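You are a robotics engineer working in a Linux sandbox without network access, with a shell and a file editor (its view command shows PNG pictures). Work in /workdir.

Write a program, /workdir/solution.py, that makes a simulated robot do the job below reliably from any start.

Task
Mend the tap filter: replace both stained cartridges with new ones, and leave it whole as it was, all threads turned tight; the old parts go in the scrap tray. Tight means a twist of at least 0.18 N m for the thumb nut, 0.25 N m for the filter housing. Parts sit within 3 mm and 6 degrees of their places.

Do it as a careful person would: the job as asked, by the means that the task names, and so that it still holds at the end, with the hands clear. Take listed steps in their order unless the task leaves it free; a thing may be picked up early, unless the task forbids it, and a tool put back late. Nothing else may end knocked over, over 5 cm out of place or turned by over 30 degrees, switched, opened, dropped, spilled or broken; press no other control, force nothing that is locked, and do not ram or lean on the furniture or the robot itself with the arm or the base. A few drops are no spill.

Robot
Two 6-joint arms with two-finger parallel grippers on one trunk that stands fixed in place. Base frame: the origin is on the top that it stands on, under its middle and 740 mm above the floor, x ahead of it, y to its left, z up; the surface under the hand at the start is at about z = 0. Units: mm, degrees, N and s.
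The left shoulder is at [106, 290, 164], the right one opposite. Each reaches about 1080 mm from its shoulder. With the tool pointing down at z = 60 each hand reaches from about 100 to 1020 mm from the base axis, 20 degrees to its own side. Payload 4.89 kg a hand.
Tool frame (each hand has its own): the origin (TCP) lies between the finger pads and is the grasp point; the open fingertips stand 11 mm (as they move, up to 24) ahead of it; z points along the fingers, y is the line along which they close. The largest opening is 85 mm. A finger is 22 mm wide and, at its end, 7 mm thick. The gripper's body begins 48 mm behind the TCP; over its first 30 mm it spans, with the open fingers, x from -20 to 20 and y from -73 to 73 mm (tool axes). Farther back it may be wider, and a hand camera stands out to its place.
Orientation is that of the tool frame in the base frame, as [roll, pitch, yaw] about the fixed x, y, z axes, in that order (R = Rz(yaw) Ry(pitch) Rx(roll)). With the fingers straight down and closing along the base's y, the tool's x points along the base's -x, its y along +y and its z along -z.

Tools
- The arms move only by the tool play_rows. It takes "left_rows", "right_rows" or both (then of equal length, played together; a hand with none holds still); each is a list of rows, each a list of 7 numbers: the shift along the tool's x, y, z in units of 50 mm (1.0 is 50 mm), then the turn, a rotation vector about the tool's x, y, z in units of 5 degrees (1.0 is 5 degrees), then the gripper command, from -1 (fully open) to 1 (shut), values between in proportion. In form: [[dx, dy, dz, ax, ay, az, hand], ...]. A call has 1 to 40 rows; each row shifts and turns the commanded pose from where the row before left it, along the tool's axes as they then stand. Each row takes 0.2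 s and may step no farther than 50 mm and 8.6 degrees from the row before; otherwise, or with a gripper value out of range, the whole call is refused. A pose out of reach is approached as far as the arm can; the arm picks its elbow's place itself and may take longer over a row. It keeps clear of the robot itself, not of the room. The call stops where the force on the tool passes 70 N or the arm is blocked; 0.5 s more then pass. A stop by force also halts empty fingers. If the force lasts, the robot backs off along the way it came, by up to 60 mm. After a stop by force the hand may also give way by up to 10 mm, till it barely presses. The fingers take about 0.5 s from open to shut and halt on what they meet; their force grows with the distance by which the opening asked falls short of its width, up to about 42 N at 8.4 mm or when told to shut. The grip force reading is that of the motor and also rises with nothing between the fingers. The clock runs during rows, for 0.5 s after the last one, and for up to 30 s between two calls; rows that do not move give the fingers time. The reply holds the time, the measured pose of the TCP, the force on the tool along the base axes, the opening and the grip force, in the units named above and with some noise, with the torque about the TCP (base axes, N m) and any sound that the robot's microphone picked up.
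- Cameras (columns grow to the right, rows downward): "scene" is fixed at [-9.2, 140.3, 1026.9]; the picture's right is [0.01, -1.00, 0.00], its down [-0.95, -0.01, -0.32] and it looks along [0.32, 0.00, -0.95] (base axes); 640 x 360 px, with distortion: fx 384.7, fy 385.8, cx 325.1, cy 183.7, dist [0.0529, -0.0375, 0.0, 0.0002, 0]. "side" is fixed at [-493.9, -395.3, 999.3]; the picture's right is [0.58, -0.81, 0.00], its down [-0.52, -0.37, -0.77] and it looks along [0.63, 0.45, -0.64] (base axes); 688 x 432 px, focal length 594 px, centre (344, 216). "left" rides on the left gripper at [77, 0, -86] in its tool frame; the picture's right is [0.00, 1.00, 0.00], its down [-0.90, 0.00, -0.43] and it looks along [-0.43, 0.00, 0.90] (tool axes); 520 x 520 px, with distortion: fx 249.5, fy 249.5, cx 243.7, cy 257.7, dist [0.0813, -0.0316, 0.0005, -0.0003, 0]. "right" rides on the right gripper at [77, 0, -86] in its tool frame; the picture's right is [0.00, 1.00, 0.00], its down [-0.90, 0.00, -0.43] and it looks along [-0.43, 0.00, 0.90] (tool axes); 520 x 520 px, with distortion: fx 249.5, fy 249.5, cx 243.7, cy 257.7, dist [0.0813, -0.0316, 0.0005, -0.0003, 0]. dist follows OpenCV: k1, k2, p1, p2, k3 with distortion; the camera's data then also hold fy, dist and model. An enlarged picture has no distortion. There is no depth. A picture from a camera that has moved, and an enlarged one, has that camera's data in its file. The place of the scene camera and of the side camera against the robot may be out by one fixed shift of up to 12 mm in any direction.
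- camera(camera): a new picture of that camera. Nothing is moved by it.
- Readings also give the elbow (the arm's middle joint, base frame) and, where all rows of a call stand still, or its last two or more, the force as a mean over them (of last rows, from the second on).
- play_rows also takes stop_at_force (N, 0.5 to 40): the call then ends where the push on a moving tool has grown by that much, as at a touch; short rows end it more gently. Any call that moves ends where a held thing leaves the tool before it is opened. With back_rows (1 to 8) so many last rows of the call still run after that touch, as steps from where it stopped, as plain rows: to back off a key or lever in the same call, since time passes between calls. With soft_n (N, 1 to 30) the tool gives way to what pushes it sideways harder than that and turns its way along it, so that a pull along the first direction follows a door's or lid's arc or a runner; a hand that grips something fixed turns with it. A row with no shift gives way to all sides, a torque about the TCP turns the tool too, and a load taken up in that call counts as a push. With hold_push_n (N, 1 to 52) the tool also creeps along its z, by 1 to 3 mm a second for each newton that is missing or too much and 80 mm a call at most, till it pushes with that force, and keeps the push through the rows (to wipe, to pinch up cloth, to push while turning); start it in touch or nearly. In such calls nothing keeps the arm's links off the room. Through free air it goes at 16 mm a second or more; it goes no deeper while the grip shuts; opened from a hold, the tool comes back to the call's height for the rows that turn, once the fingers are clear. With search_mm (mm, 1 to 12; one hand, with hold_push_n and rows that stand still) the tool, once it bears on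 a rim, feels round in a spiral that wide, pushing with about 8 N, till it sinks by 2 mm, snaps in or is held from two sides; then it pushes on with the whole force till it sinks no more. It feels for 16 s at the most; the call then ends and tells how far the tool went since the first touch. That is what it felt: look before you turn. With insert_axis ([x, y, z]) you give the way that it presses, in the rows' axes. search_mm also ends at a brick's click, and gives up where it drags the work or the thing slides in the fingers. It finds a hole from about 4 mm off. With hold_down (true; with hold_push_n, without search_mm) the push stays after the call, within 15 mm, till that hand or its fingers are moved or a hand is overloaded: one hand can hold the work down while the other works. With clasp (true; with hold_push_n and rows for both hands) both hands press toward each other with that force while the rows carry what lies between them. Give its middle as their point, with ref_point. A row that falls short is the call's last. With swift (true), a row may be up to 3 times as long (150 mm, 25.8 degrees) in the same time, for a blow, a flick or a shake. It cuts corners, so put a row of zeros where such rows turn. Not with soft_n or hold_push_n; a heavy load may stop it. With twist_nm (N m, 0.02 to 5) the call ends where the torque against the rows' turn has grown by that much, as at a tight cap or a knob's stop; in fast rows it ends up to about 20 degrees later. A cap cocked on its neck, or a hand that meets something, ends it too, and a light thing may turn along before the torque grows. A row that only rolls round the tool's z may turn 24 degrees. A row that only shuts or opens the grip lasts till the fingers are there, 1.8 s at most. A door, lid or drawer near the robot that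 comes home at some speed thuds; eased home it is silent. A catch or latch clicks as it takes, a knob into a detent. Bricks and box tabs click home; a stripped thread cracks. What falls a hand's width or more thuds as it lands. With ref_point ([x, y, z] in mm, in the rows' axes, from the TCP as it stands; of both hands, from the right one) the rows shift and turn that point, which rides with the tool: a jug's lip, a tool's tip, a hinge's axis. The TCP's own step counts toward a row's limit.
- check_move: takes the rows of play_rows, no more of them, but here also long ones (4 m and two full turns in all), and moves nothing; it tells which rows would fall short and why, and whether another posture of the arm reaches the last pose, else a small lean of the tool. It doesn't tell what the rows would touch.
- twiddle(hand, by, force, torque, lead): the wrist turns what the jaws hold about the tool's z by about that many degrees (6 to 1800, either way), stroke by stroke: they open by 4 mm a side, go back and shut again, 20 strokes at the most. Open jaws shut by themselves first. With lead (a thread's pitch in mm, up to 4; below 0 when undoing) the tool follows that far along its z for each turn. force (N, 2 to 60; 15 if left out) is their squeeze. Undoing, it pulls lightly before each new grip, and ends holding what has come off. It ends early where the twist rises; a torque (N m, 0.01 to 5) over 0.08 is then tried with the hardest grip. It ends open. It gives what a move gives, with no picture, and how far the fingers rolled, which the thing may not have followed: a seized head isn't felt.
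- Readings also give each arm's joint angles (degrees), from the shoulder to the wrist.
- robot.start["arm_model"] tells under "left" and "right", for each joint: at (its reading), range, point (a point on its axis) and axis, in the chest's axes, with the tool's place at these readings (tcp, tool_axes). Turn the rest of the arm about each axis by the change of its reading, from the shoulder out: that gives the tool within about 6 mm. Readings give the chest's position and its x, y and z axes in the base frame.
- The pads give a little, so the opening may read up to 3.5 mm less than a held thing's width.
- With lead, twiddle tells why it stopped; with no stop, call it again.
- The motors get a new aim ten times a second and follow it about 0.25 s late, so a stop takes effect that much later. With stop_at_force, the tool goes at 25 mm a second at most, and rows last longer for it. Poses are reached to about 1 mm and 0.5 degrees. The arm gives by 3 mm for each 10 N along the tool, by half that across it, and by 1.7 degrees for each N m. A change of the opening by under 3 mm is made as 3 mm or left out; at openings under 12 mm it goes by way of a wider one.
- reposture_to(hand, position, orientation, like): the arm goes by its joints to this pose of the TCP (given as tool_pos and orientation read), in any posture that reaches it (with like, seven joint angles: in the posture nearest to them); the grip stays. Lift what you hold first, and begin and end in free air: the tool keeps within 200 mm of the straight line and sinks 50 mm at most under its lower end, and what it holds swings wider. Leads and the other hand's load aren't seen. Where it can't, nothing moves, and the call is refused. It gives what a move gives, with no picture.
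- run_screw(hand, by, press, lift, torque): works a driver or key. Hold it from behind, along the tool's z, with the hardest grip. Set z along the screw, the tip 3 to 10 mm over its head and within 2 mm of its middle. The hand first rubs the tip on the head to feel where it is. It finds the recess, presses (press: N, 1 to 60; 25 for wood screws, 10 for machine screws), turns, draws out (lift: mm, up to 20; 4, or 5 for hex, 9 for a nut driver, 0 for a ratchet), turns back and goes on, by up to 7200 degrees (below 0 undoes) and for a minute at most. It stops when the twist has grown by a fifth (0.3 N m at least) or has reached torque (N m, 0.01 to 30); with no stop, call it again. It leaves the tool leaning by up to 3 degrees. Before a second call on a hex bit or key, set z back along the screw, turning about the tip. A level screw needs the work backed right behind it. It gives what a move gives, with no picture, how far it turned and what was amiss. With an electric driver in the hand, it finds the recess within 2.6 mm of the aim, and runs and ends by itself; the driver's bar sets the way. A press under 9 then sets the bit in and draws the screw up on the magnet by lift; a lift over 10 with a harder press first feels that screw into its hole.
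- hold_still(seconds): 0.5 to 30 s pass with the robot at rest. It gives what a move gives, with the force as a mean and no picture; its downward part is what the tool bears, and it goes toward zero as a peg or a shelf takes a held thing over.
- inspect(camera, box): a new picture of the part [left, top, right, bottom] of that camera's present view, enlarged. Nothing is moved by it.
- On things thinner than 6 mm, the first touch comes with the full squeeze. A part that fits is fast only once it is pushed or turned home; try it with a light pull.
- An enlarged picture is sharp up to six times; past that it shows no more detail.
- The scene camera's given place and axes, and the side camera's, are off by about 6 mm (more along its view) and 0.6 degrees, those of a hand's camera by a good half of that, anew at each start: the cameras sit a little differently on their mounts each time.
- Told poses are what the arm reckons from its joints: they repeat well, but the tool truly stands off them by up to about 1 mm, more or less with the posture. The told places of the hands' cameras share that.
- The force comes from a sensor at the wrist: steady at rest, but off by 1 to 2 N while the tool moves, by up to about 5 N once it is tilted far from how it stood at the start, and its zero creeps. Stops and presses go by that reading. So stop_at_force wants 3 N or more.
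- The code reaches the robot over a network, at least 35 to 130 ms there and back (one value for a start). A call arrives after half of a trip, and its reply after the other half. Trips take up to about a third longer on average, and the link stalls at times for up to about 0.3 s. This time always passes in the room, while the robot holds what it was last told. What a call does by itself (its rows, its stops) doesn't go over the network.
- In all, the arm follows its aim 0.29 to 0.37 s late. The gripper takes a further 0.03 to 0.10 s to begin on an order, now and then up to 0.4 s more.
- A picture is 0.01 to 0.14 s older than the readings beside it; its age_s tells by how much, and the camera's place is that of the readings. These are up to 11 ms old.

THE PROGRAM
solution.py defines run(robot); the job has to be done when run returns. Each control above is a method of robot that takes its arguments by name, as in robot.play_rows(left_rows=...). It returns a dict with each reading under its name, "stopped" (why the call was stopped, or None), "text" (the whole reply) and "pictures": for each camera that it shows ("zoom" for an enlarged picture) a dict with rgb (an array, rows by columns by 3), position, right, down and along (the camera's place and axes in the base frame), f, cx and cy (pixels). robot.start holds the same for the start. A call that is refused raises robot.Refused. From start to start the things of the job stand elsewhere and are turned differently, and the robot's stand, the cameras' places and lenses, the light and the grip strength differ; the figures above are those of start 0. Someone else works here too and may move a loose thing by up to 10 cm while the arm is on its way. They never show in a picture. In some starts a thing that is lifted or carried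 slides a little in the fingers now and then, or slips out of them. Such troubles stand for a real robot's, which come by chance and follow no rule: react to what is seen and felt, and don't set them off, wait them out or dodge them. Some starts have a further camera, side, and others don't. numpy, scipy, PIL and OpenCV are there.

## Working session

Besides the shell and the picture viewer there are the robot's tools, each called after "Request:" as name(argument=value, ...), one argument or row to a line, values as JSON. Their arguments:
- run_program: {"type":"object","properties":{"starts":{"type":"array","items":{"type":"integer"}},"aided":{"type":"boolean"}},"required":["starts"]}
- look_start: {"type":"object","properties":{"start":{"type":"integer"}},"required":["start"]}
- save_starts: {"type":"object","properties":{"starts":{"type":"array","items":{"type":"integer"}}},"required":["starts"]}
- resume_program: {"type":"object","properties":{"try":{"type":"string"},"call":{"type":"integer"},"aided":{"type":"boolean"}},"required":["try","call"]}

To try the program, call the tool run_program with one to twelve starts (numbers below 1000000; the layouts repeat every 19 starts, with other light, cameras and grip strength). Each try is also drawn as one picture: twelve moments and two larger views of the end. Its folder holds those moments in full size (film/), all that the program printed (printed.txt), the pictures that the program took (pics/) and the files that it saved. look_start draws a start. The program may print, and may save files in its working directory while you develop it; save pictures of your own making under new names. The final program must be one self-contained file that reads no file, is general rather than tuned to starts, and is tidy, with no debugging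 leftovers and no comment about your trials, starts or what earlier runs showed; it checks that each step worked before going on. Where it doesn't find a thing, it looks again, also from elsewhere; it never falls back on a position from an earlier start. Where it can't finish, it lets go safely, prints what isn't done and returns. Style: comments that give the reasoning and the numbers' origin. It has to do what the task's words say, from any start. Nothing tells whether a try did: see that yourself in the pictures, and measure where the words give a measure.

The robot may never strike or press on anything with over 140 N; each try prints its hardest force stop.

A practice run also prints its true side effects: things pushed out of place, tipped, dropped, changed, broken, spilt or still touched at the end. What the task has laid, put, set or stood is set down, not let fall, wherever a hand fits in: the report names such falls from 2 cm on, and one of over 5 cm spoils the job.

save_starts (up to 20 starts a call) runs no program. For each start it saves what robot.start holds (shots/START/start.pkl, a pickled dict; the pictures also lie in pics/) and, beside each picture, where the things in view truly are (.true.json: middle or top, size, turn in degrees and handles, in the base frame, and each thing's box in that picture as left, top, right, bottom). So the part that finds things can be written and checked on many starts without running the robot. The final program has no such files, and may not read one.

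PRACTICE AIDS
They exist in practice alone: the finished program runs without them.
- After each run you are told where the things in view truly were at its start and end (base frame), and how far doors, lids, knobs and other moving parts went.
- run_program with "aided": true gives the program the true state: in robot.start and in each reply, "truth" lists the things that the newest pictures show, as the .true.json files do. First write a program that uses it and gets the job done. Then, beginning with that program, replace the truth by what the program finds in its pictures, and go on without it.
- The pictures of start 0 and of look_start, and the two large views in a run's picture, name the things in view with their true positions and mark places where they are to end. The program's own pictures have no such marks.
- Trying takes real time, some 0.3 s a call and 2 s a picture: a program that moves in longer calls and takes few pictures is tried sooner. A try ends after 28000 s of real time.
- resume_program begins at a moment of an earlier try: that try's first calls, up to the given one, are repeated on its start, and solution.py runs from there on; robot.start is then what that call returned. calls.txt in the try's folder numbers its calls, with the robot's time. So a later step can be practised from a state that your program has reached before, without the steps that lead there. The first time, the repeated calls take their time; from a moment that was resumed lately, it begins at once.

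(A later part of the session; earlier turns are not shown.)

```bash
cd /workdir && cat src/d_bench.py
```

```text
# ---------------------------------------------------------------------------
# The bench: where things are, how to get there, and looking for them
# ---------------------------------------------------------------------------

HIGH_Z = 400.0  # a hand at this height is above everything, the leaflet too


class Part:
    """A piece of the filter and what is known of it."""

    def __init__(self, kind, foot, seat=None):
        self.kind, self.shape, self.thread = kind, SHAPES[kind], THREADS.get(kind)
        self.foot = foot  # where it was last known to stand
        self.seat = seat  # its foot in the whole filter
        self.turns = self.thread.turns if self.thread else 0.0  # by which it is screwed on
        self.fitted = False  # screwed on again, and tight
        self.lost = seat is None

    def __str__(self):
        return self.kind + (" cartridge" if self.kind in CARTRIDGES else "")

    @property
    def rest(self):
        """Its foot on the filter, as far as it is screwed on now."""
        lead = (self.thread.turns - self.turns) * self.thread.pitch if self.thread else 0.0
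        return self.seat + UP * lead


class Obstacles:
    """What one arm has to keep off: points on the things, balls for the robot, the
    table top at the height floor, and walls (direction and distance from the origin)."""

    def __init__(self, hand, points, balls, floor, walls):
        self.hand, self.tree, self.balls = hand, cKDTree(points), balls
        self.floor, self.walls = floor, walls

    def room(self, poses, loaded=False):
        """The narrowest gap over these poses, in margins: under 1 is too narrow.

        The margin is 3 mm for a fingertip and grows to 13 mm for the thick links.
        """
        least = np.inf
        for pose in poses:
            balls = self.hand.balls(pose)
            if balls is None or abs(self.hand.roll(pose)) > ROLL_LIMIT + 5.0:
                return -np.inf
            if loaded:  # thick balls round its underside, as it may slide down
                rim = circle(self.hand.hold.foot(pose), self.hand.load.shape.radius - 6.0, 8)
                balls = np.vstack([balls, np.column_stack([rim, np.full(8, 12.0)])])
            centres, radii = balls[:, :3], balls[:, 3]
            reach = np.minimum.reduce([
                self.tree.query(centres, distance_upper_bound=120.0)[0],
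                (cdist(centres, self.balls[:, :3]) - self.balls[:, 3]).min(1),
                np.where(radii > 15.0, centres[:, 2] - self.floor, np.inf),
                *(distance - centres @ direction for direction, distance in self.walls)])
            least = min(least, ((reach - radii) / (2.25 + 0.15 * radii)).min())
            if least < 0.0:
                break
        return least


class Bench:
    """The robot and its map of the table."""

    def __init__(self, robot):
        self.robot = robot
        self.worker, self.helper = Hand(robot, "right"), Hand(robot, "left")
        self.fixed = [Camera(robot, name) for name in ("scene", "side")
                      if name in robot.start["pictures"]]
        # Where the rod's axis meets the table; until it is seen, the middle of the room
        # between the arms.
        self.axis = np.array([220.0, 0.0, 0.0])
        self.table = self.plate = self.tray = self.leaflet = None  # places: (x, y, yaw)
        self.parts, self.walls = [], []

    @property
    def z(self):
        return self.axis[2]

    def other(self, hand):
        return self.helper if hand is self.worker else self.worker

    def on_rod(self, foot):
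        return apart(foot, self.axis) < 10.0

    def floor(self, xy):
        """The foot of a part that stands at xy."""
        if self.tray is not None and inside(xy, self.tray, TRAY_HALF):
            return at(xy, self.z + TRAY_FLOOR)
        return at(xy, self.z + PLATE_TOP * inside(xy, self.plate, PLATE_HALF))

    # Obstacles and ways round them.

    def things(self, without=None, rod=True):
        """Points on all that stands on the table, but for one part and, if asked, the rod."""
        clouds = [drum(self.axis, BASE_RADIUS, THREADS["housing"].foot)]
        if rod:
            clouds += [drum(self.axis, 28.0, SEAT_Z), drum(self.axis, 22.0, STUD_TOP_Z + 3.0)]
        clouds += [drum(part.foot, part.shape.radius, part.shape.height) for part in self.parts
                   if part is not without and not part.lost and (rod or not self.on_rod(part.foot))]
        if self.plate is not None:
            ends = placed([(x * (FITTING_REACH - 12.0), 0, 0) for x in (-1, 1)], self.plate, self.z)
            clouds += [drum(end, 15.0, FITTING_TOP) for end in ends]
        if self.tray is not None:
            rim = placed(TRAY_CORNERS[:4], self.tray, self.z)
            wall = np.linspace(rim, np.roll(rim, 1, 0), 30).reshape(-1, 3)
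            clouds += [wall - UP * down for down in np.arange(0.0, TRAY_HEIGHT, 6.0)]
        if self.leaflet is not None:  # drawn 10 mm larger: that is how well it is known
            outward = np.sign(LEAFLET_CORNERS - [148.0, 0.0, 0.0])
            edges = placed(LEAFLET_CORNERS + 10.0 * outward, self.leaflet, self.z)
            lines = np.linspace(edges[0::2], edges[1::2], 45)
            clouds.append(np.linspace(lines[:, :2], lines[:, 1:], 32).reshape(-1, 3))
        return np.vstack(clouds)

    def obstacles(self, hand, without=None, rod=True):
        robot = np.vstack([MAST, self.other(hand).body()])
        return Obstacles(hand, self.things(without, rod), robot, self.z, self.walls)

    def travel(self, hand, goal, then=None):
        """Go up, across and down to goal by the shortest clear way, if there is one
        and the arm can go on from there to then. True if it went."""
        start, obstacles = hand.aim, self.obstacles(hand, hand.load)
        aside = heading(bearing(goal.p - start.p) + 90.0)
        ways = sorted(((up, bend) for up in (0, 40, 90, 140, 220, 320)
                       for bend in (0, -80, 80, -160, 160)), key=lambda w: w[0] + 0.6 * abs(w[1]))
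        refusals = 0
        for wanted in (2.0, 1.0):
            for up, bend in ways:
                z = max(start.p[2], goal.p[2]) + up
                a, b = start.at_height(z), goal.at_height(z)
                middle = a.toward(b, 0.5)
                across = [a, middle._replace(p=middle.p + bend * aside), b] if bend else [a, b]
                poses = [pose for u, v in zip(across, across[1:]) for pose in steps(u, v, 15, 15)]
                ends = obstacles.room([a, b], bool(hand.load))
                if obstacles.room(poses, bool(hand.load)) < np.clip(0.9 * ends, 1.0, wanted):
                    continue
                if hand.can_follow([*across, goal, then or goal]):
                    hand.move(*across, goal)
                    return True
                refusals += 1
                if refusals == 4:
                    return False
        return False

    def stations(self, hand, part, foot, holds, rise):
        """The (hold, pose) with which the hand can come down by rise on a part at foot.

        First come those with an earlier hold, with more room and with less to turn.
        """
        obstacles = self.obstacles(hand, part, rod=not self.on_rod(foot))
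        options = []
        for rank, hold in enumerate(holds):
            for yaw in hand.aim.yaw + np.arange(0.0, 360.0, 10.0):
                low = hand.pose(*hold.pose(foot, yaw))
                room = obstacles.room([low] + steps(low, low.raised(rise), 25.0, 90.0))
                if room >= 1.0 and abs(hand.roll(low)) < ROLL_LIMIT - 5.0:
                    cost = 2.0 * rank - min(room, 3.0) + abs(low.yaw - hand.aim.yaw) / 200.0
                    options.append((cost, hold, low))
        return [option[1:] for option in sorted(options, key=lambda option: option[0])]

    def go_over(self, hand, part, foot, holds, rise):
        """Bring the hand rise above a part at foot. Gives the hold chosen, or None."""
        options = self.stations(hand, part, foot, holds, rise)
        while options:
            hold, low = options[0]
            if self.travel(hand, low.raised(rise), then=low):
                return hold
            options = [(h, pose) for h, pose in options
                       if h is not hold or abs(pose.yaw - low.yaw) > 15.0]
        return None

    def roll_range(self, hand):
        """The yaws between which the upright hand can roll where it stands on the filter."""
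        obstacles, aim = self.obstacles(hand, rod=False), hand.aim
        ends = []
        for limit in (-ROLL_LIMIT, ROLL_LIMIT):
            clear = [aim]
            for pose in steps(aim, aim._replace(yaw=aim.yaw - hand.roll(aim) + limit), 1.0, 15.0):
                if obstacles.room([pose, pose.raised(-10.0)]) < 1.0:
                    break
                clear.append(pose)
            while len(clear) > 1 and not hand.can_follow([clear[-1]]):
                clear.pop()
            ends.append(clear[-1].yaw)
        if ends[1] - ends[0] < 60.0:
            raise Trouble("there is no room to turn the hand")
        return ends

    def park(self, hand, *work):
        """Take a hand high up, to where its arm is least in the way of work at the filter,
        between the arms and at these points."""
        work = np.array([point[:2] for point in (self.axis, (200, -150), (200, 150), *work)])
        weights = np.r_[1.0, 0.2, 0.2, np.ones(len(work) - 3)]

        def cost(pose):  # the other arm's wrist reaches 170 mm off its tool's axis
            balls = hand.balls(pose)
            gaps = (cdist(work, balls[:, :2]) - balls[:, 3]).min(1)
            return weights @ np.minimum(gaps - 200.0, 0.0) ** 2 + 8.0 * apart(pose.p, hand.aim.p)

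        points = [at(hand.base, HIGH_Z) + out * heading(angle)
                  for out in (320.0, 420.0, 520.0) for angle in range(-75, 76, 15)]
        poses = [Pose(point, hand.neutral_yaw(point), 0.0)  # off the table, nothing is mapped
                 for point in points if inside(point, self.table, TABLE_HALF)]
        obstacles = self.obstacles(hand)
        poses = [pose for pose in poses if obstacles.room([pose]) > 2.0]
        for pose in sorted(poses + [hand.aim.at_height(HIGH_Z)], key=cost):
            if np.linalg.norm(hand.aim.p - pose.p) < 5.0 or self.travel(hand, pose):
                return
        raise Trouble(f"the {hand.name} hand cannot get out of the way")

    def free_spots(self, hand, part):
        """Places to set a part down: near the filter, with room for a hand all round."""
        x, y = np.meshgrid(*(np.arange(80.0 - half, half - 80.0, 10.0) for half in TABLE_HALF))
        spots = placed(np.column_stack([x.flat, y.flat, 0 * x.ravel()]), self.table, self.z)
        points = self.things(part)
        tall = points[points[:, 2] > self.z + 60.0]

        def gap(cloud):
            return cKDTree(cloud[:, :2]).query(spots[:, :2])[0] - part.shape.radius

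        # The open fingers need 45 mm beside a low thing and the knuckles 85 beside a tall
        # one. The wrist needs more, counted from the middle of the mast or the other arm.
        # A shoulder sweeps 210 mm round its base, and the cameras look ahead of the robot.
        slack = [gap(points) - (85.0 if part.shape.height > 60.0 else 45.0), gap(tall) - 85.0,
                 gap(MAST) - 130.0, gap(self.other(hand).body()) - 150.0,
                 gap(np.array([self.worker.base, self.helper.base])) - 260.0, spots[:, 0] - 60.0]
        cost = np.linalg.norm(spots - self.axis, axis=1) - 10.0 * np.minimum(slack, 0.0).sum(0)
        cost[(gap(points) < 25.0) | inside(spots, self.tray, TRAY_HALF)
             | inside(spots, self.plate, PLATE_HALF + part.shape.radius + 10.0)] = np.inf
        for _ in range(16):
            best = spots[cost.argmin()]
            yield best
            cost[np.linalg.norm(spots - best, axis=1) < 60.0] = np.inf

    # Looking.

    def look(self, camera):
        table = np.array([circle(self.axis, radius, 60) for radius in range(95, 260, 15)])
        return camera.wide(table, np.vstack([MAST, self.worker.body(), self.helper.body()]))

    def views(self, near):
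        """(camera, view) from one place after another: first with no move, then with the
        working hand above near, above the room between the arms, and out of the way."""
        hand = self.worker
        for camera in [hand.camera] + self.fixed:
            yield camera, self.look(camera)
        self.park(self.helper)
        lookouts = [] if near is None else [at(near, 260.0), at(near, HIGH_Z)]
        lookouts += [np.array([260.0, y, HIGH_Z]) for y in (0.0, 180.0, -180.0)]
        for point in lookouts:
            for roll in sorted((-120.0, 0.0, 120.0), key=lambda r: abs(r - hand.roll(hand.aim))):
                pose = Pose(point, hand.neutral_yaw(point) + roll, 0.0)
                if self.obstacles(hand).room([pose]) > 2.0 and self.travel(hand, pose):
                    yield hand.camera, self.look(hand.camera)
        self.park(hand)
        for camera in self.fixed + [hand.camera, self.helper.camera]:
            yield camera, self.look(camera)

    def find(self, part):
        """Look for a part until a camera has measured it, on the rod or anywhere else."""
        for camera, view in self.views(part.foot):
            if part.seat is not None:
                seen = camera.measure(part.kind, part.rest, reach=6)
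                if seen is not None and apart(seen, self.axis) < 5.0:
                    part.foot, part.lost = part.rest, False
                    return
            known = self.things(part)
            view.hide(np.column_stack([known, np.full(len(known), 3.0)]))
            for top in blobs(view, part.kind, self.z + part.shape.height, part.shape.radius)[:3]:
                seen = camera.measure(part.kind, self.floor(top))
                if seen is not None:
                    part.foot, part.lost = seen, False
                    return
        raise Trouble(f"the {part} is nowhere to be seen")

    def find_tray(self):
        for _, view in self.views(self.axis if self.tray is None else self.tray):
            place = see_tray(view, self.z, self.tray)
            if place is not None:
                self.tray = place
                return
        raise Trouble("the scrap tray is nowhere to be seen")

    def refresh(self):
        """Find anew whatever the scene camera shows to be gone from its place."""
        view = self.look(self.fixed[0])
        tray = see_tray(view, self.z, self.tray)
        if tray is not None and apart(tray, self.tray) > 20.0:
            self.find_tray()
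        for part in self.parts:
            top = part.foot + UP * part.shape.height
            if not self.on_rod(top) and view.sample(circle(top, 35.0)[None], view.shown).all():
                patches = blobs(view, part.kind, top[2], part.shape.radius)
                if all(apart(patch, top) > 20.0 for patch in patches):
                    self.find(part)
```

```bash
cd /workdir && cat src/e_job.py
```

```text
# ---------------------------------------------------------------------------
# The job
# ---------------------------------------------------------------------------

TOUCH = 4.0    # the force reading is off by up to 2 N while the tool moves
LEEWAY = 14.0  # the fingers open this much wider than a part to pass it
TILT = 30.0    # with this lean the palm passes beside the stud
ATTEMPTS = 6


class Mender(Bench):
    """The steps of the job. Each raises Trouble unless it is seen or felt to have worked."""

    def __init__(self, robot):
        super().__init__(robot)
        self.to_do = ["open the filter", "take the stained cartridges out",
                      "stack the cartridges", "tighten the nut", "tighten the housing",
                      "see the old cartridges lie in the tray"]

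    # Getting to know the bench.

    def map_room(self):
        """Find the table, the leaflet and the walls, with all cameras where they are."""
        hands = self.worker, self.helper
        views = [self.look(camera) for camera in self.fixed + [hand.camera for hand in hands]]
        self.table = see_table(views, self.axis)
        self.leaflet = see_leaflet(views, self.table, self.z)
        # The leaflet has its back to the wall, and no wall is where the robot is.
        backward = 0.0 if self.leaflet is None else self.leaflet[2]
        self.table[2] += 180.0 * (abs(wrap(self.table[2] - backward)) > 90.0)
        body = np.vstack([hand.body() for hand in hands])
        self.walls = []
        for angle, distance in WALLS:
            direction = heading(self.table[2] + angle)
            distance += at(self.table, 0.0) @ direction - 20.0  # 20 mm: how well it is known
            if (body[:, :3] @ direction).max() < distance:
                self.walls.append((direction, distance))

    def survey(self):
        """Find the filter and what stands round it, and choose the hand to work with."""
        self.map_room()
        self.park(self.helper)
        self.park(self.worker)
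        if self.leaflet is None:
            self.map_room()
        camera, overview, housing = self.find_filter()
        self.park(self.helper)
        self.park(self.worker)
        if self.ease(self.helper, housing) > self.ease(self.worker, housing):
            self.worker, self.helper = self.helper, self.worker

        rough = self.axis
        views = self.measure_filter(housing)
        if not camera.hand:  # the cap's true place shows how far that camera is out
            camera.mount[:3] += (self.axis - rough) @ overview.axes
            overview.remount(camera.mount)
        views.append(overview)
        leaflet = see_leaflet(views, self.table, self.z)
        self.leaflet = self.leaflet if leaflet is None else leaflet

        # The brass fittings, of the nut's colour, show which way the plate lies.
        rays = np.array([circle(self.axis + UP * 25.0, r, 180) for r in (48.0, 53.0, 58.0)])
        brass = sum(coloured("nut", view.sample(rays)).sum(0) for view in views)
        double_angle = np.angle(brass @ np.exp(2j * np.radians(np.arange(0, 360, 2))), deg=True)
        self.plate = np.array([*self.axis[:2], double_angle / 2])
        self.find_tray()
        return housing

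    def find_filter(self):
        """The camera and view that show the housing's blue cap, and the housing."""
        shape, height = SHAPES["housing"], THREADS["housing"].foot
        scene = self.fixed[0]
        for camera, view in chain([(scene, self.look(scene))], self.views(None)):
            for top in blobs(view, "housing", self.z + height + shape.height, shape.radius)[:3]:
                foot = camera.measure("housing", top - UP * shape.height)
                if foot is not None:
                    self.axis = foot - UP * height
                    self.parts = [Part("housing", foot, foot)]
                    return camera, view, self.parts[0]
        raise Trouble("the filter is nowhere to be seen")

    def ease(self, hand, housing):
        """How well a hand can work at the filter: with how many yaws it fits there, and
        how near that is to the middle of its reach."""
        fits = self.stations(hand, housing, housing.foot, self.holds(housing), 100.0)
        return len(fits) - abs(apart(hand.base, self.axis) - 560.0) / 40.0

    def measure_filter(self, housing):
        """Get the table's height by touch, and the rod's axis and the hand camera's mount
        from views of the cap all round. Gives the wide views taken on the way."""
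        hand, height = self.worker, housing.thread.foot
        if not self.go_over(hand, housing, housing.foot, self.holds(housing), 70.0):
            raise Trouble("the hand cannot get to the filter")
        # Its height may still be 10 mm out, so that its rim fits only roughly.
        foot = hand.camera.measure("housing", housing.foot, reach=36, least=0.2)
        if foot is None:
            raise Trouble("the hand's camera does not show the housing")

        hand.opening = 0.0
        on_cap = hand.aim._replace(p=foot + UP * (housing.shape.height + tip_reach(0.0)))
        hand.move(on_cap.at_height(hand.aim.p[2]), on_cap.raised(15.0))
        if not hand.feel(on_cap.raised(-25.0), TOUCH, 8.0):
            raise Trouble("the fingers did not meet the housing's cap")
        foot[2] += hand.position[2] - on_cap.p[2]

        hand.move(hand.aim.raised(22.0))
        hand.opening = 85.0
        low, high = self.roll_range(hand)
        zooms, views = [], []
        for rise, shares in ((0.0, (0.09, 0.36, 0.64, 0.91)), (100.0, (0.86, 0.5, 0.14))):
            hand.move(hand.aim.raised(rise))
            for share in shares:
                hand.spin(low + share * (high - low))
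                hand.move(hand.aim)
                if rise or not zooms:
                    views.append(self.look(hand.camera))
                zooms.append(hand.camera.zoom("housing", foot, 16.0))
        housing.foot = housing.seat = hand.camera.calibrate(zooms, foot)
        self.axis = housing.foot - UP * height
        for view in views:
            view.remount(hand.camera.mount)
        return views[1:]

    def top_cartridge(self, level):
        """Look at the cartridge that lies on top of the stack, to tell its kind."""
        hand, foot = self.worker, self.axis + UP * (SEAT_Z + level * CARTRIDGE.height)
        hand.opening = CARTRIDGE.width + LEEWAY
        some = Part("new", foot, foot)
        if not self.go_over(hand, some, foot, self.holds(some), self.z + CLEAR_Z - foot[2]):
            raise Trouble("the hand cannot get over it")
        for yaw in (hand.aim.yaw, hand.aim.yaw - 25.0, hand.aim.yaw + 25.0):
            if yaw == hand.aim.yaw or self.travel(hand, hand.aim._replace(yaw=yaw)):
                view = hand.camera.zoom("new", foot, 10.0)
                kind = next((k for k in CARTRIDGES if face_share(view, k, foot) > 0.5), "new")
                if hand.camera.measure(kind, foot, reach=3) is not None:
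                    return Part(kind, foot, foot)
        raise Trouble(f"cartridge {level + 1} cannot be made out")

    # Taking and putting down.

    def holds(self, part, anywhere=False):
        """The holds that suit a part's seat, or any place on the table; the best first."""
        shape = part.shape
        upright, tilted = (Hold.on(shape, tilt, shape.tips) for tilt in (0.0, TILT))
        if anywhere:
            return [upright, tilted, Hold.on(shape, 50.0, shape.tips)]
        if part.thread:
            return [upright]
        # An upright palm has to stay 1.5 mm over the stud. That leaves little of the
        # lowest cartridge between the fingers, so it is better taken with a lean.
        tips = self.z + STUD_TOP_Z + 1.5 - PALM - tip_reach(shape.width) - part.seat[2]
        return [upright, tilted] if tips < shape.tips else [tilted, Hold.on(shape, 0.0, tips)]

    def take(self, hand, part, holds):
        """Grip a part and, if it is on the filter, get it off. False if out of reach."""
        self.park(self.other(hand), part.foot)
        shape, mounted = part.shape, self.on_rod(part.foot)
        hand.opening = shape.width + LEEWAY
        beside = shape.height - shape.tips  # how far the fingers come down beside it
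        rise = beside + 35.0
        if mounted:
            rise = max(rise, self.z + CLEAR_Z - part.foot[2] - shape.tips)
        for _ in range(3):
            hold = self.go_over(hand, part, part.foot, holds, rise)
            if hold is None:
                return False
            if hand is self.helper:
                self.look(hand.camera)  # for the table's grey
            seen = hand.camera.measure(part.kind, part.foot, reach=3 if mounted else 16)
            if seen is None:
                raise Trouble("it is not where it was last seen")
            miss = apart(seen, part.foot)
            if not mounted:
                part.foot = seen
            if miss < 4.0:
                break

        low = hold.pose(part.foot, hand.aim.yaw)
        hand.move(low.raised(rise), low.raised(beside + 8.0))
        if hand.feel(low, TOUCH + 1.0):
            raise Trouble("the fingers met something on their way down")
        if not mounted:  # a last look, from close by: it may have been moved meanwhile
            seen = hand.camera.measure(part.kind, part.foot, reach=3, held=True)
            if seen is None:
                raise Trouble("it is not between the fingers")
            part.foot = seen
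            hand.move(hold.pose(seen, hand.aim.yaw))
        self.shut_on(hand, part)
        if mounted and part.thread:
            self.unscrew(hand, part)
        hand.load, hand.hold = part, hold
        if mounted and hand.feel(hold.pose(self.axis + UP * CLEAR_Z, hand.aim.yaw), 3 * TOUCH):
            raise Trouble("it catches on the rod")
        return True

    def shut_on(self, hand, part):
        hand.grip(0.0)
        if not hand.holds(part):
            raise Trouble(f"the fingers shut to {hand.width:.1f} mm, which is not its width")

    def release(self, hand, part, rise):
        """Let go of a part that is borne, rise, and see that it stands where it was put."""
        hand.load = None
        hand.grip(part.shape.width + LEEWAY)
        hand.move(hand.aim.raised(rise))
        mounted = self.on_rod(part.foot)
        # The camera looks down at a slant, so a part that sits too high seems off the rod.
        seen = hand.camera.measure(part.kind, part.foot, reach=6)
        if seen is None or (mounted and apart(seen, part.foot) > 2.0):
            raise Trouble("it does not sit where it was put")
        if not mounted:
            part.foot = seen

    def set_down(self, hand, foot):
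        """Lower the load to foot until it is borne. The way is felt from 18 mm up, farther
        than a part can slide in the fingers."""
        low = hand.hold.pose(foot, hand.aim.yaw)
        hand.move(low.raised(18.0))
        if not hand.feel(low.raised(-6.0), TOUCH, 10.0):
            raise Trouble("nothing bears it where it was to stand")
        hand.load.foot = foot
        self.release(hand, hand.load, 55.0)

    def set_aside(self, hand):
        for spot in self.free_spots(hand, hand.load):
            if self.go_over(hand, hand.load, spot, [hand.hold], 30.0):
                self.set_down(hand, spot)
                return
        raise Trouble("there is no free place for it")

    def in_tray(self, part):
        return inside(part.foot, self.tray, TRAY_HALF - 15.0)

    def lay_in_tray(self, hand):
        """Set the load down in the emptier half of the tray. False if out of reach."""
        part = hand.load
        for _ in range(4):
            others = [other.foot for other in self.parts if other is not part]
            spots = placed([(x, 0.0, TRAY_FLOOR) for x in (-30.0, 30.0, -45.0, 45.0)],
                           self.tray, self.z)
            spots = [spot for spot in spots if all(apart(spot, foot) > 46.0 for foot in others)]
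            spot = next((s for s in spots if self.go_over(hand, part, s, [hand.hold], 70.0)), None)
            if spot is None:
                return False
            before = self.tray
            self.find_tray()
            if apart(self.tray, before) < 9.0 and abs(wrap(2 * (self.tray[2] - before[2]))) < 16.0:
                if apart(hand.hold.foot(hand.aim), spot) < 1.0:
                    self.set_down(hand, spot)
                    return True
        raise Trouble("the tray does not stay where it was seen")

    def lower_on_rod(self, hand, part):
        """Bring the load down over the rod until it rests on the stack or on its thread."""
        over = self.axis + UP * CLEAR_Z
        if not self.go_over(hand, part, part.rest, [hand.hold], over[2] - part.rest[2]):
            raise Trouble("there is no way to the filter")

        # It may have slid in the fingers, along them or across them.
        expected = hand.position + hand.axes @ hand.hold.offset
        ways = [UP] if part.kind == "housing" else [UP, heading(hand.aim.yaw)]
        seen = hand.camera.measure(part.kind, expected, ways, reach=9, held=True)
        if seen is None or (part.thread and apart(seen, expected) > 2.0):
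            raise Trouble("it sits askew in the fingers")
        if np.linalg.norm(seen - expected) > 2.0:
            hand.hold = hand.hold._replace(offset=(seen - hand.position) @ hand.axes)

        z = hand.hold.pose(part.rest, hand.aim.yaw).p[2]
        hand.move(hand.hold.pose(self.axis + UP * (STUD_TOP_Z + 8.0), hand.aim.yaw))
        for _ in range(3):
            near, past = (hand.aim.at_height(min(z + dz, hand.aim.p[2])) for dz in (7.0, -5.0))
            if not (hand.feel(near, TOUCH + 2.0) or hand.feel(past, TOUCH, 6.0)):
                raise Trouble("nothing bears it on the filter")
            if hand.position[2] < z + 3.5:  # a thread may bite a turn higher up
                part.foot = part.rest
                return
            hand.search()  # it has caught on the rod, which leaves it only 0.7 mm of play
            hand.play([hand.aim.raised(3.0)] * 2)
        raise Trouble("it does not go down to its place")

    # Threads. Both are right-handed: a rising yaw undoes them. The wrist turns them in
    # strokes as long as it has room for, and follows their pitch.

    def regrip(self, hand, part, yaw):
        hand.grip(part.shape.width + 10.0)
        hand.spin(yaw)
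        hand.trim()
        self.shut_on(hand, part)

    def unscrew(self, hand, part):
        """Undo a gripped part until it comes away under a light pull."""
        low, high = self.roll_range(hand)
        spare = 0.0
        while spare < 4.0:
            turns = (high - hand.aim.yaw) / 360.0
            hand.spin(high, part.thread.pitch * turns)
            spare += max(turns - part.turns, 0.0)
            part.turns = max(part.turns - turns, 0.0)
            if spare > 0.1:
                start = hand.aim
                if not hand.feel(start.raised(5.0), 7.0, 6.0):
                    return
                hand.play([start])
            self.regrip(hand, part, low)
        raise Trouble("it does not come off its thread")

    def screw(self, hand, part):
        """Run a part that rests on its thread down, and tighten it."""
        thread, hold = part.thread, self.holds(part)[0]
        low, high = self.roll_range(hand)
        hand.load = None
        # Fast strokes end short of the seat, which is a hard stop. Where the thread first
        # bites is known to half a turn only.
        fast = thread.turns - 0.6
        while part.turns < fast - 0.01:
            if part.turns or hand.aim.yaw < low + 1.0:
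                self.regrip(hand, part, high)
            turns = min((hand.aim.yaw - low) / 360.0, fast - part.turns)
            yaw = hand.aim.yaw
            bound = hand.spin(yaw - 360.0 * turns, -thread.pitch * turns, twist_nm=0.4)
            part.turns += (yaw - hand.aim.yaw) / 360.0
            if bound and part.turns < thread.turns - 1.0:
                raise Trouble("it binds on its thread")
            if bound:
                break

        # Short strokes with a lighter squeeze find the seat, and end at the twist asked.
        hand.grip(part.shape.width + 10.0)
        hand.spin((low + high) / 2)
        hand.move(hold.pose(part.rest, hand.aim.yaw))
        for _ in range(3):
            hand.reply = self.robot.twiddle(hand=hand.name, by=720, force=30, lead=thread.pitch,
                                            torque=thread.twist)
            hand.resync()
            if "rose to the torque" in (hand.reply["stopped"] or ""):
                part.turns, part.foot, part.fitted = thread.turns, part.seat, True
                print(f"The {part} is tightened to {thread.twist} N m.")
                return
        raise Trouble("it turns on without getting tight")

    # Whole steps, which can be begun anew from wherever the part is found.

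    def remove(self, part):
        """Take a part that is to be used again off the filter."""
        if self.on_rod(part.foot):
            if not self.take(self.worker, part, self.holds(part)):
                raise Trouble("the hand cannot get at it")
            self.set_aside(self.worker)

    def discard(self, part):
        for hand in (self.worker, self.helper):
            if self.take(hand, part, self.holds(part, anywhere=not self.on_rod(part.foot))):
                if self.lay_in_tray(hand):
                    return
                self.set_aside(hand)
        raise Trouble("neither hand can bring it to the tray")

    def fit(self, part):
        """Put a part in its place on the filter."""
        if self.on_rod(part.foot) and (part.fitted or not part.thread):
            return  # a second look has shown it there
        hand = self.worker
        hand.opening = part.shape.width + LEEWAY
        holds = [hold for hold in self.holds(part)
                 if self.stations(hand, part, part.seat, [hold], 100.0)]
        if not self.take(hand, part, holds[:1] if part.seat[2] < self.z + 60.0 else holds):
            for passer in (self.worker, self.helper):
                if self.take(passer, part, self.holds(part, anywhere=True)):
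                    self.set_aside(passer)
                    break
            if not self.take(hand, part, holds):
                raise Trouble("neither hand can get at it")
        self.lower_on_rod(hand, part)
        if part.thread:
            self.screw(hand, part)
        tips = part.seat[2] + part.shape.tips
        self.release(hand, part, max(self.z + CLEAR_Z - tips, 55.0))

    def let_go(self):
        """Leave both hands empty and in free air; what they still hold is set down."""
        for hand in (self.worker, self.helper):
            part = hand.load
            if part:
                part.foot = hand.hold.foot(hand.aim)
            if not (part and hand.holds(part)):
                hand.load = None
                hand.grip(min(max(hand.opening, hand.width + 10.0), 85.0))
            clear = self.z + CLEAR_Z + 25.0 + (part.shape.tips if hand.load else 20.0)
            if hand.aim.p[2] < clear:
                hand.feel(hand.aim.at_height(clear), 5 * TOUCH)
            if hand.load:
                self.set_aside(hand)

    def insist(self, what, step):
        """Do step(again); after trouble, clear the hands and do it again."""
        for attempt in range(ATTEMPTS):
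            try:
                if attempt:
                    self.let_go()
                return step(attempt > 0)
            except Trouble as trouble:
                print(f"Trouble with the {what}: {trouble}")
        raise Trouble(f"gave up on the {what}")

    def persist(self, step, part):
        """Do step(part), beginning it again from wherever the part is found after trouble."""

        def look_and_do(again):
            if again:
                part.lost = True
                self.find(part)
            self.refresh()
            step(part)

        self.insist(part, look_and_do)

    def mend(self):
        housing = self.insist("survey", lambda again: self.survey())
        spares = []
        for _ in range(2):  # nothing is opened before the new cartridges are in sight
            spares.append(Part("new", self.axis))
            self.find(spares[-1])
            self.parts.append(spares[-1])

        self.persist(self.remove, housing)
        seat = self.axis + UP * THREADS["nut"].foot
        nut = Part("nut", seat, seat)
        self.parts.append(nut)
        self.persist(self.remove, nut)
        self.to_do.pop(0)

        stack, scrap = [], []
        for level in reversed(range(LEVELS)):
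            part = self.insist("stack", lambda again: self.top_cartridge(level))
            self.parts.append(part)
            if part.kind == "stained":
                self.persist(self.discard, part)
                scrap.append(part)
                part = spares.pop()
                part.seat = scrap[-1].seat
            else:
                self.persist(self.remove, part)
            stack.insert(0, part)
            if not spares:
                break
        self.to_do.pop(0)

        for parts in (stack, [nut], [housing]):
            for part in parts:
                self.persist(self.fit, part)
            self.to_do.pop(0)

        self.park(self.worker)
        self.refresh()
        for part in scrap:
            if not self.in_tray(part):
                self.persist(self.discard, part)
        self.to_do.pop(0)


def run(robot):
    mender = Mender(robot)
    try:
        mender.mend()
        print("The filter is mended, and the old cartridges lie in the tray.")
    except (Trouble, robot.Refused) as trouble:
        print(f"Stopped: {trouble}. Not done: {'; '.join(mender.to_do)}.")
    try:
        mender.let_go()
    except (Trouble, robot.Refused) as trouble:
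        print(f"The hands could not be cleared: {trouble}.")
```

```bash
cd /workdir && ls; ls runs 2>/dev/null | tail -30; cat dev/common.py dev/t22.py dev/rep.py dev/trace.py dev/mock.py; cat build.sh
```

```text
__pycache__
build.sh
dev
pics
runs
shots
solution.py
src
start0
009_start5
009_start7
009_start8
009_start9
012_start0
012_start13
012_start15
012_start3
013_start0
014_start0
015_start11
015_start19
015_start22
015_start23
015_start32
015_start34
015_start35
015_start6
016_start19
016_start20
016_start21
016_start22
016_start23
016_start24
016_start26
016_start27
016_start28
016_start29
016_start34
016_start6
import pickle,json,glob,numpy as np
def truth(s):
    seen={}
    for f in glob.glob(f'/workdir/shots/{s}/pics/*.true.json'):
        for o in json.load(open(f))['things']:
            k=json.dumps({a:b for a,b in o.items() if a!='box'})
            seen[k]=o
    return list(seen.values())
def start(s): return pickle.load(open(f'/workdir/shots/{s}/start.pkl','rb'))
import cv2
def logs(pat='/workdir/runs/00[89]_*'):
    for d in sorted(glob.glob(pat)):
        yield d.split('start')[-1], pickle.load(open(d+'/log.pkl','rb'))
def mont(ims,cols,h,name='/workdir/dev/m1.png',tags=None):
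    out=[]
    for k,i in enumerate(ims):
        if i.ndim==2: i=np.dstack([i]*3)
        i=np.ascontiguousarray(np.clip(i,0,255).astype(np.uint8)[:,:,::-1]); f=h/max(i.shape[:2])
        i=cv2.resize(i,None,fx=f,fy=f,interpolation=cv2.INTER_AREA if f<1 else cv2.INTER_CUBIC)
        if tags: cv2.putText(i,str(tags[k]),(3,12),0,0.4,(0,255,255),1)
        out.append(i)
    H=max(i.shape[0] for i in out); W=max(i.shape[1] for i in out)
    out=[np.pad(i,((0,H-i.shape[0]),(0,W-i.shape[1]),(0,0))) for i in out]
    while len(out)%cols: out.append(out[0]*0)
    cv2.imwrite(name,np.vstack([np.hstack(out[i:i+cols]) for i in range(0,len(out),cols)]))
def pic(run,n):
    f=glob.glob(f'/workdir/runs/{run}/pics/{n:03d}_*.png')[0]; d=json.load(open(f[:-3]+'json'))
    d={k:(np.array(v) if isinstance(v,list) else v) for k,v in d.items()}; d['rgb']=cv2.imread(f)[:,:,::-1].copy(); d['name']=f.split('_')[-1][:-4]; return d
def pics(run,name): return sorted(int(f.split('/')[-1].split('_')[0]) for f in glob.glob(f'/workdir/runs/{run}/pics/*_{name}.png'))
def pic_of_call(run,call):
    calls=[int(l.split()[0]) for l in open(f'/workdir/runs/{run}/calls.txt') if l.split()[-1] in('inspect','camera')]
    files=sorted(int(f.split('/')[-1].split('_')[0]) for f in glob.glob(f'/workdir/runs/{run}/pics/*.png'))
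    files=[f for f in files if f>0]
    assert len(files)==len(calls),(len(files),len(calls))
    return pic(run,files[calls.index(call)])
from sol import *
from common import *
np.set_printoptions(precision=1,suppress=True,linewidth=200)
ims=[]
for r,c0,ax,lf in (('016_start20',375,(314,100,-4),(503,25,-18)),('016_start19',440,(219,102,-7),(472,224,-10))):
    F=pickle.load(open(f'../runs/{r}/fits.pkl','rb'))
    calls=[int(l.split()[0]) for l in open(f'../runs/{r}/calls.txt') if l.split()[-1]=='camera']
    res=[]
    for c in [c for c in calls if c>=c0][:22]:
        p=pic_of_call(r,c)
        near=min(F,key=lambda f:np.linalg.norm(f['position']-p['position']))
        v=View(p,np.zeros(6),near['grey'])
        b=Bench.__new__(Bench); b.axis=np.array(ax,float); b.parts=[]; b.plate=b.tray=None; b.leaflet=lf; k=b.things(); v.hide(np.c_[k,np.full(len(k),3.)])
        x=see_lying(v,'housing',ax[2]); res.append(f"{p['name'][:2]}{x}")
        if x is not None and len(ims)<12 and len(res)<9:
            im=p['rgb'].copy(); U=[]
            for e in (0,12,83,104.5):
                for u in v.pixels(placed(circle(UP*(e-52.25),30)[:,::-1],x,ax[2]+30)): cv2.circle(im,tuple(np.int_(u)),0,(255,0,0),-1); U.append(u)
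            lo=np.maximum(np.int_(np.min(U,0))-12,0); hi=np.int_(np.max(U,0))+12; ims.append(im[lo[1]:hi[1],lo[0]:hi[0]])
    print(' '.join(res))
mont(ims,6,260)
import sys,glob,re
for d in sorted(glob.glob(f'/workdir/runs/{sys.argv[1]}_*')):
    print('==',d.split('/')[-1])
    try: L=open(d+'/out.txt').read().split('\n')
    except FileNotFoundError: L=['PRINT '+l for l in open(d+'/printed.txt').read().strip().split('\n')]
    out=[l[:210] for l in L if re.search('PRINT|STOP|HEARD|Error|search|END',l) and 'rose to the' not in l]
    print('\n'.join(out[:int(sys.argv[2]) if len(sys.argv)>2 else 8]))


# ---- development tracing (not part of the final program) ----
import builtins, functools, pickle, time, traceback
_f = open('out.txt', 'w'); _S = dict(t=0.0, d=0, truth=[]); _FITS = []
np.set_printoptions(precision=1, suppress=True, linewidth=200)
def log(*a): builtins.print(f"{_S['t']:7.1f}", ' ' * _S['d'], *a, file=_f, flush=True)
def print(*a): builtins.print(*a); log('PRINT', *a)
def _s(x):
    if isinstance(x, Pose): return f"({x.p} y{x.yaw:.0f} t{x.tilt:.0f})"
    if isinstance(x, Hold): return f"hold{x.tilt:.0f}"
    if isinstance(x, (Hand, Camera)): return x.name
    if isinstance(x, (list, tuple)): return '[' + ','.join(_s(y) for y in x[:3]) + ']'
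    if isinstance(x, float): return f"{x:.2f}"
    if isinstance(x, (Bench, View)): return ''
    return str(x).replace('\n', '')[:60]
def _trace(cls, name, enter=False):
    fn = getattr(cls, name)
    @functools.wraps(fn)
    def w(*a, **k):
        head = name + ' ' + ' '.join(_s(x) for x in a[:4])
        if enter: log(head)
        _S['d'] += 1
        try: r = fn(*a, **k)
        finally: _S['d'] -= 1
        if not enter: log(head, '->', _s(r), _S.pop('q', ''), a[0].position if name == 'feel' else '')
        return r
    setattr(cls, name, w)
for n in ('remove discard fit take set_aside lay_in_tray lower_on_rod unscrew screw let_go find stand_up').split():
    if hasattr(Mender, n): _trace(Mender, n, True)
for n in 'travel roll_range ease'.split(): _trace(Mender, n)
for n in 'measure calibrate'.split(): _trace(Camera, n)
for n in 'feel search'.split(): _trace(Hand, n)
_fit = fit_rims
def fit_rims(view, kind, foot, ways, reach, held=False):
    r = _fit(view, kind, foot, ways, reach, held)
    _S['q'] = f"d={r[0]-foot} q={r[1]:.2f} face={face_share(view, kind, r[0]):.2f} ways={len(ways)} held={held} call={_S.get('n')}"
    _FITS.append(dict(call=_S.get('n'),kind=kind,foot=np.array(foot),ways=np.array(ways),reach=reach,held=held,position=view.position,axes=view.axes,grey=view.picture['rgb'].mean((0,1))/view.rgb.mean((0,1)),res=r)); pickle.dump(_FITS,open('fits.pkl','wb'))
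    return r
_st = see_tray
def see_tray(*a):
    r = _st(*a); log('tray', r); return r
_sl = see_leaflet
def see_leaflet(*a):
    r = _sl(*a); log('leaflet', r); return r
class _Robot:
    def __init__(s, r): s.r = r; s.start = r.start; s.Refused = r.Refused
    def __getattr__(s, n):
        def call(**k):
            rep = getattr(s.r, n)(**k); _S['t'] = rep.get('time', _S['t']); _S['n'] = _S.get('n', 0) + 1
            if rep.get('truth'): _S['truth'] = rep['truth']
            st = rep.get('stopped')
            if n=='twiddle' or 'search_mm' in k: log('TEXT',[l[:200] for l in rep['text'].split('\n') if not l.startswith(('left','right','chest','time'))])
            if st and 'as was asked' not in st: log('STOP', n, st)
            for l in rep['text'].split('\n'):
                if l.startswith('heard'): log('HEARD', l)
            if n == 'check_move' and 'every row' not in rep['text']: log('CHECK', rep['text'][:150].replace('\n', ' '))
            return rep
        return call
_run = run
def run(robot):
    try: _run(_Robot(robot))
    except Exception: log(traceback.format_exc()); raise
    log('END cpu', time.process_time())
"""Planning-only mock: perception from truth, motion without physics."""
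import sol,sys,types,time,os
from sol import *
from common import *
np.set_printoptions(precision=0,suppress=True,linewidth=190)
def layout(L):
    T={}
    for s in sorted(int(x) for x in os.listdir('../shots')):
        if s%19==L:
            for o in truth(s): T.setdefault((o['name'],tuple(np.round(np.array(o.get('centre',o.get('top'))[:2])))),o)
    return list(T.values())
def sim(L,seed=0,verbose=False):
    rng=np.random.default_rng(seed+100*L)
    st=dict(start(L)); T=layout(L); g=lambda n:[o for o in T if o['name']==n]; log=[]; rows=[0]
    rb=types.SimpleNamespace(start=st,camera=lambda camera:st,Refused=KeyError)
    def play(h,poses,**k):
        rows[0]+=len(poses)+3; h.aim=poses[-1]; h.sent=h.aim.p,h.aim.axes
        h.reply=dict(h.reply); h.reply[h.name+'_tool_pos']=h.aim.p; h.reply[h.name+'_orientation']=Rotation.from_matrix(h.aim.axes).as_euler('xyz',degrees=True); return False
    def feel(h,pose,force,speed=25.):
        if speed<=10 and pose.p[2]<h.aim.p[2]: play(h,steps(h.aim,pose.raised(5),speed*.2,2)); return True
        play(h,steps(h.aim,pose,speed*.2,2)); return False
    Hand.play=play; Hand.feel=feel; Hand.can_follow=lambda *a:True; Hand.holds=lambda *a:True
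    Camera.measure=lambda c,kind,foot,*a,**k:foot
    M=Mender(rb); M.map_room(); M.park(M.helper); M.park(M.worker)
    M.axis=at(g('filter housing')[0]['centre'],-5); f=M.axis+UP*40; H=Part('housing',f,f); M.parts.append(H)
    M.park(M.helper); M.park(M.worker); e=M.ease(M.helper,H),M.ease(M.worker,H)
    if e[0]>e[1]: M.worker,M.helper=M.helper,M.worker
    M.plate=np.array([*M.axis[:2],g('filter housing')[0]['yaw']]); o=g('scrap')[0]; M.tray=np.array([*o['top'][:2],o['yaw']])
    log.append(f'L{L}/{seed} {M.worker.name} ease {e[0]:.0f} {e[1]:.0f} park {M.helper.aim.p[:2]}')
    N=[at(o['centre'],-5) for o in g('sediment cartridge')]; N=[N[0],max(N,key=lambda n:apart(n,N[0]))]
    if seed:
        for i in range(2):
            while True:
                n=N[i]+heading(rng.uniform(0,360))*rng.uniform(40,100)
                pts=np.vstack([M.things(),circle(np.zeros(3),47),circle(N[1-i],21),circle(M.worker.base,110),circle(M.helper.base,110)])
                if np.hypot(*(pts-n)[:,:2].T).min()>36 and not inside(n,M.tray,TRAY_HALF) and not inside(n,M.plate,PLATE_HALF+21): N[i]=n; break
    def find(part): part.foot,part.lost=N.pop(),False
    M.survey=lambda:H; M.find=find; M.refresh=M.find_tray=M.look=lambda *a:None
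    M.top_cartridge=lambda lv:Part(['stained','carbon','stained','resin'][lv],*[M.axis+UP*(50+17*lv)]*2)
    def uns(h,p): lo,hi=M.roll_range(h); p.turns=0; log.append(f'roll{hi-lo:.0f}') if hi-lo<320 else 0
    def scr(h,p): M.roll_range(h); p.turns=p.thread.turns; p.foot=p.seat
    M.unscrew=uns; M.screw=scr
    tk=M.take
    def take(h,p,holds):
        f=p.foot; r=tk(h,p,holds)
        if not r or h is M.helper or verbose: log.append(f'[{h.name} {p.kind} {f[:2]} {r and h.hold.tilt}]')
        return r
    M.take=take; M.persist=lambda step,*part:step(*part)
    try: M.mend(); log.append(f'OK {rows[0]*.2:.0f}s')
    except Trouble as t: log.append(f'FAIL {t} {M.to_do[0]}')
    return ' '.join(log),M
def job(a): return sim(*a)[0]
if __name__=='__main__':
    from multiprocessing import Pool
    seeds=eval(sys.argv[1]); Ls=eval(sys.argv[2]) if len(sys.argv)>2 else range(19)
    with Pool(2) as p:
        for r in p.imap(job,[(L,s) for L in Ls for s in seeds]):
            if 'FAIL' in r or len(seeds)==1 or len(Ls)==1: print(r)
def why(M,h,pose,**k):
    ob=M.obstacles(h,**k); b=h.balls(pose); c,r=b[:,:3],b[:,3]
    out=[]
    for n,d in [('things',ob.tree.query(c)[0]),('robot',(cdist(c,ob.balls[:,:3])-ob.balls[:,3]).min(1))]+[(f'wall{i}',w[1]-c@w[0]) for i,w in enumerate(M.walls)]:
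        i=(d-r).argmin()
        if (d-r)[i]<40: out.append(f'{n} {(d-r)[i]:.0f} {b[i]}')
    print(h.name,pose.p,round(pose.yaw),out)
#!/bin/bash
# usage: build.sh [extra dev files...]
cd /workdir
cat src/a_head.py src/b_view.py src/b2_fit.py src/c_motion.py src/d_bench.py src/e_job.py > dev/sol.py
cat dev/sol.py "$@" > solution.py
python -m py_compile solution.py && wc -l dev/sol.py && awk 'length>100{print FILENAME": "FNR}' src/*.py
```

```bash
cd /workdir && python dev/rep.py 016 8 | grep -A9 -E "start(19|20|21)$" | cut -c1-200; grep -n -B22 -m1 "PRINT Trouble with the housing" runs/016_start19/out.txt | cut -c1-190;  grep -n -B16 -m1 "PRINT Trouble with the housing" runs/016_start20/out.txt | cut -c1-190
```

```text
== 016_start19
  220.8     STOP play_rows stopped in row 16 (right hand): the held thing left the tool; the commanded pose is now the measured one
  220.8  PRINT Trouble with the nut: stopped in row 16 (right hand): the held thing left the tool; the commanded pose is now the measured one
  613.2    PRINT The nut is tightened to 0.3 N m.
  634.7     STOP play_rows stopped in row 6 (right hand): the held thing left the tool; the commanded pose is now the measured one
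  634.7  PRINT Trouble with the housing: stopped in row 6 (right hand): the held thing left the tool; the commanded pose is now the measured one
  717.3  PRINT Trouble with the housing: the housing is nowhere to be seen
  800.7  PRINT Trouble with the housing: the housing is nowhere to be seen
  942.8  PRINT Trouble with the housing: the housing is nowhere to be seen
== 016_start20
  620.9    PRINT The nut is tightened to 0.3 N m.
  630.5  PRINT Trouble with the housing: it is not where it was last seen
  723.3  PRINT Trouble with the housing: the housing is nowhere to be seen
  818.1  PRINT Trouble with the housing: the housing is nowhere to be seen
  911.4  PRINT Trouble with the housing: the housing is nowhere to be seen
 1003.9  PRINT Trouble with the housing: the housing is nowhere to be seen
 1093.5  PRINT Trouble with the housing: the housing is nowhere to be seen
 1093.5  PRINT Stopped: gave up on the housing. Not done: tighten the housing; see the old cartridges lie in the tray.
== 016_start21
    0.0  PRINT Trouble with the survey: the left hand cannot get out of the way
    5.7  PRINT Trouble with the survey: the left hand cannot get out of the way
   11.4  PRINT Trouble with the survey: the left hand cannot get out of the way
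   17.0  PRINT Trouble with the survey: the left hand cannot get out of the way
   22.8  PRINT Trouble with the survey: the left hand cannot get out of the way
   28.2  PRINT Trouble with the survey: the left hand cannot get out of the way
   28.2  PRINT Stopped: gave up on the survey. Not done: open the filter; take the stained cartridges out; stack the cartridges; tighten the nut; tighten the housing; see the old cartridges lie in the
   33.8  END cpu 19.185508224
== 016_start22
248-  483.4    feel right ([349.4  73.2  20.9] y334 t0) 5.00 -> False  [349.3  73.   20.5]
249-  483.4    measure right nut [349.4  73.2  -7.3] -> [349.3  73.3  -7.3] d=[-0.1  0.2  0. ] q=0.76 face=1.00 ways=2 held=True call=378 
250-  487.2   lower_on_rod  right nut
251-  492.3    travel  right ([218.6 101.6 173.9] y334 t0) -> True  
252-  492.3    measure right nut [218.6 101.2 145.5] [[0. 0. 1.],[ 0.9 -0.4  0. ]] -> [217.1 101.9 143.7] d=[-1.5  0.7 -1.8] q=0.78 face=0.54 ways=2 held=True call=384 
253-  496.3    feel right ([220.1 100.9 155.2] y334 t0) 6.00 -> False  [220.7 100.9 155.3]
254-  498.5    feel right ([220.1 100.9 143.2] y334 t0) 4.00 6.00 -> True  [220.3 100.7 149.7]
255-  498.5   screw  right nut
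256-  498.5    roll_range  right -> [73.68,403.68]  
257-  613.2    TEXT ['fingers rolled: 456.0', 'strokes: 5', 'stopped: the twist at the wrist rose to the torque asked for']
258-  613.2    STOP twiddle the twist at the wrist rose to the torque asked for
259-  613.2    PRINT The nut is tightened to 0.3 N m.
260-  616.3   measure right nut [218.6 101.6 110.7] -> [218.5 101.5 110.7] d=[-0.1 -0.1  0. ] q=0.93 face=1.00 ways=2 held=False call=426 
261-  616.3  tray None
262-  616.3  fit  housing
263-  616.3   take  right housing [hold0]
264-  622.1    travel  right ([ 482.6 -138.4  151.9] y148 t0) -> True  
265-  622.1    measure right housing [ 482.6 -138.4   -7.3] -> [ 481.9 -138.1   -7.3] d=[-0.7  0.3  0. ] q=0.96 face=1.00 ways=2 held=False call=431 
266-  627.9    feel right ([ 481.9 -138.1   92.4] y148 t0) 5.00 -> False  [ 482.2 -138.8   92.5]
267-  627.9    measure right housing [ 481.9 -138.1   -7.3] -> [ 481.7 -137.9   -7.3] d=[-0.1  0.2  0. ] q=0.82 face=1.00 ways=2 held=True call=435 
268-  632.7   lower_on_rod  right housing
269-  634.7     STOP play_rows stopped in row 6 (right hand): the held thing left the tool; the commanded pose is now the measured one
270:  634.7  PRINT Trouble with the housing: stopped in row 6 (right hand): the held thing left the tool; the commanded pose is now the measured one
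159-  508.1   lower_on_rod  right nut
160-  513.4    travel  right ([313.4 100.4 177.3] y226 t0) -> True  
161-  513.4    measure right nut [312.8 101.  149.3] [[0. 0. 1.],[-0.7 -0.7  0. ]] -> [312.9 101.1 149. ] d=[ 0.1  0.1 -0.3] q=0.93 face=1.00 ways=2 held=True call=324 
162-  517.8    feel right ([313.4 100.4 156.8] y226 t0) 6.00 -> False  [313.7 101.  156.7]
163-  519.9    feel right ([313.4 100.4 144.8] y226 t0) 4.00 6.00 -> True  [313.6 101.  149.8]
164-  519.9   screw  right nut
165-  519.9    roll_range  right -> [65.65,395.65]  
166-  620.9    TEXT ['fingers rolled: 198.0', 'strokes: 4', 'stopped: the twist at the wrist rose to the torque asked for']
167-  620.9    STOP twiddle the twist at the wrist rose to the torque asked for
168-  620.9    PRINT The nut is tightened to 0.3 N m.
169-  624.1   measure right nut [313.4 100.4 114.1] -> [313.5 100.9 114.1] d=[0.1 0.5 0. ] q=0.81 face=1.00 ways=2 held=False call=366 
170-  624.1  tray [ 290.4 -123.8   85.7]
171-  624.1  fit  housing
172-  624.1   take  right housing [hold0]
173-  630.5    travel  right ([ 411.6 -299.8  155.3] y260 t0) -> True  
174-  630.5    measure right housing [ 411.6 -299.8   -3.9] -> None d=[14.4 12.2  0. ] q=0.24 face=0.00 ways=2 held=False call=371 
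175:  630.5  PRINT Trouble with the housing: it is not where it was last seen
```

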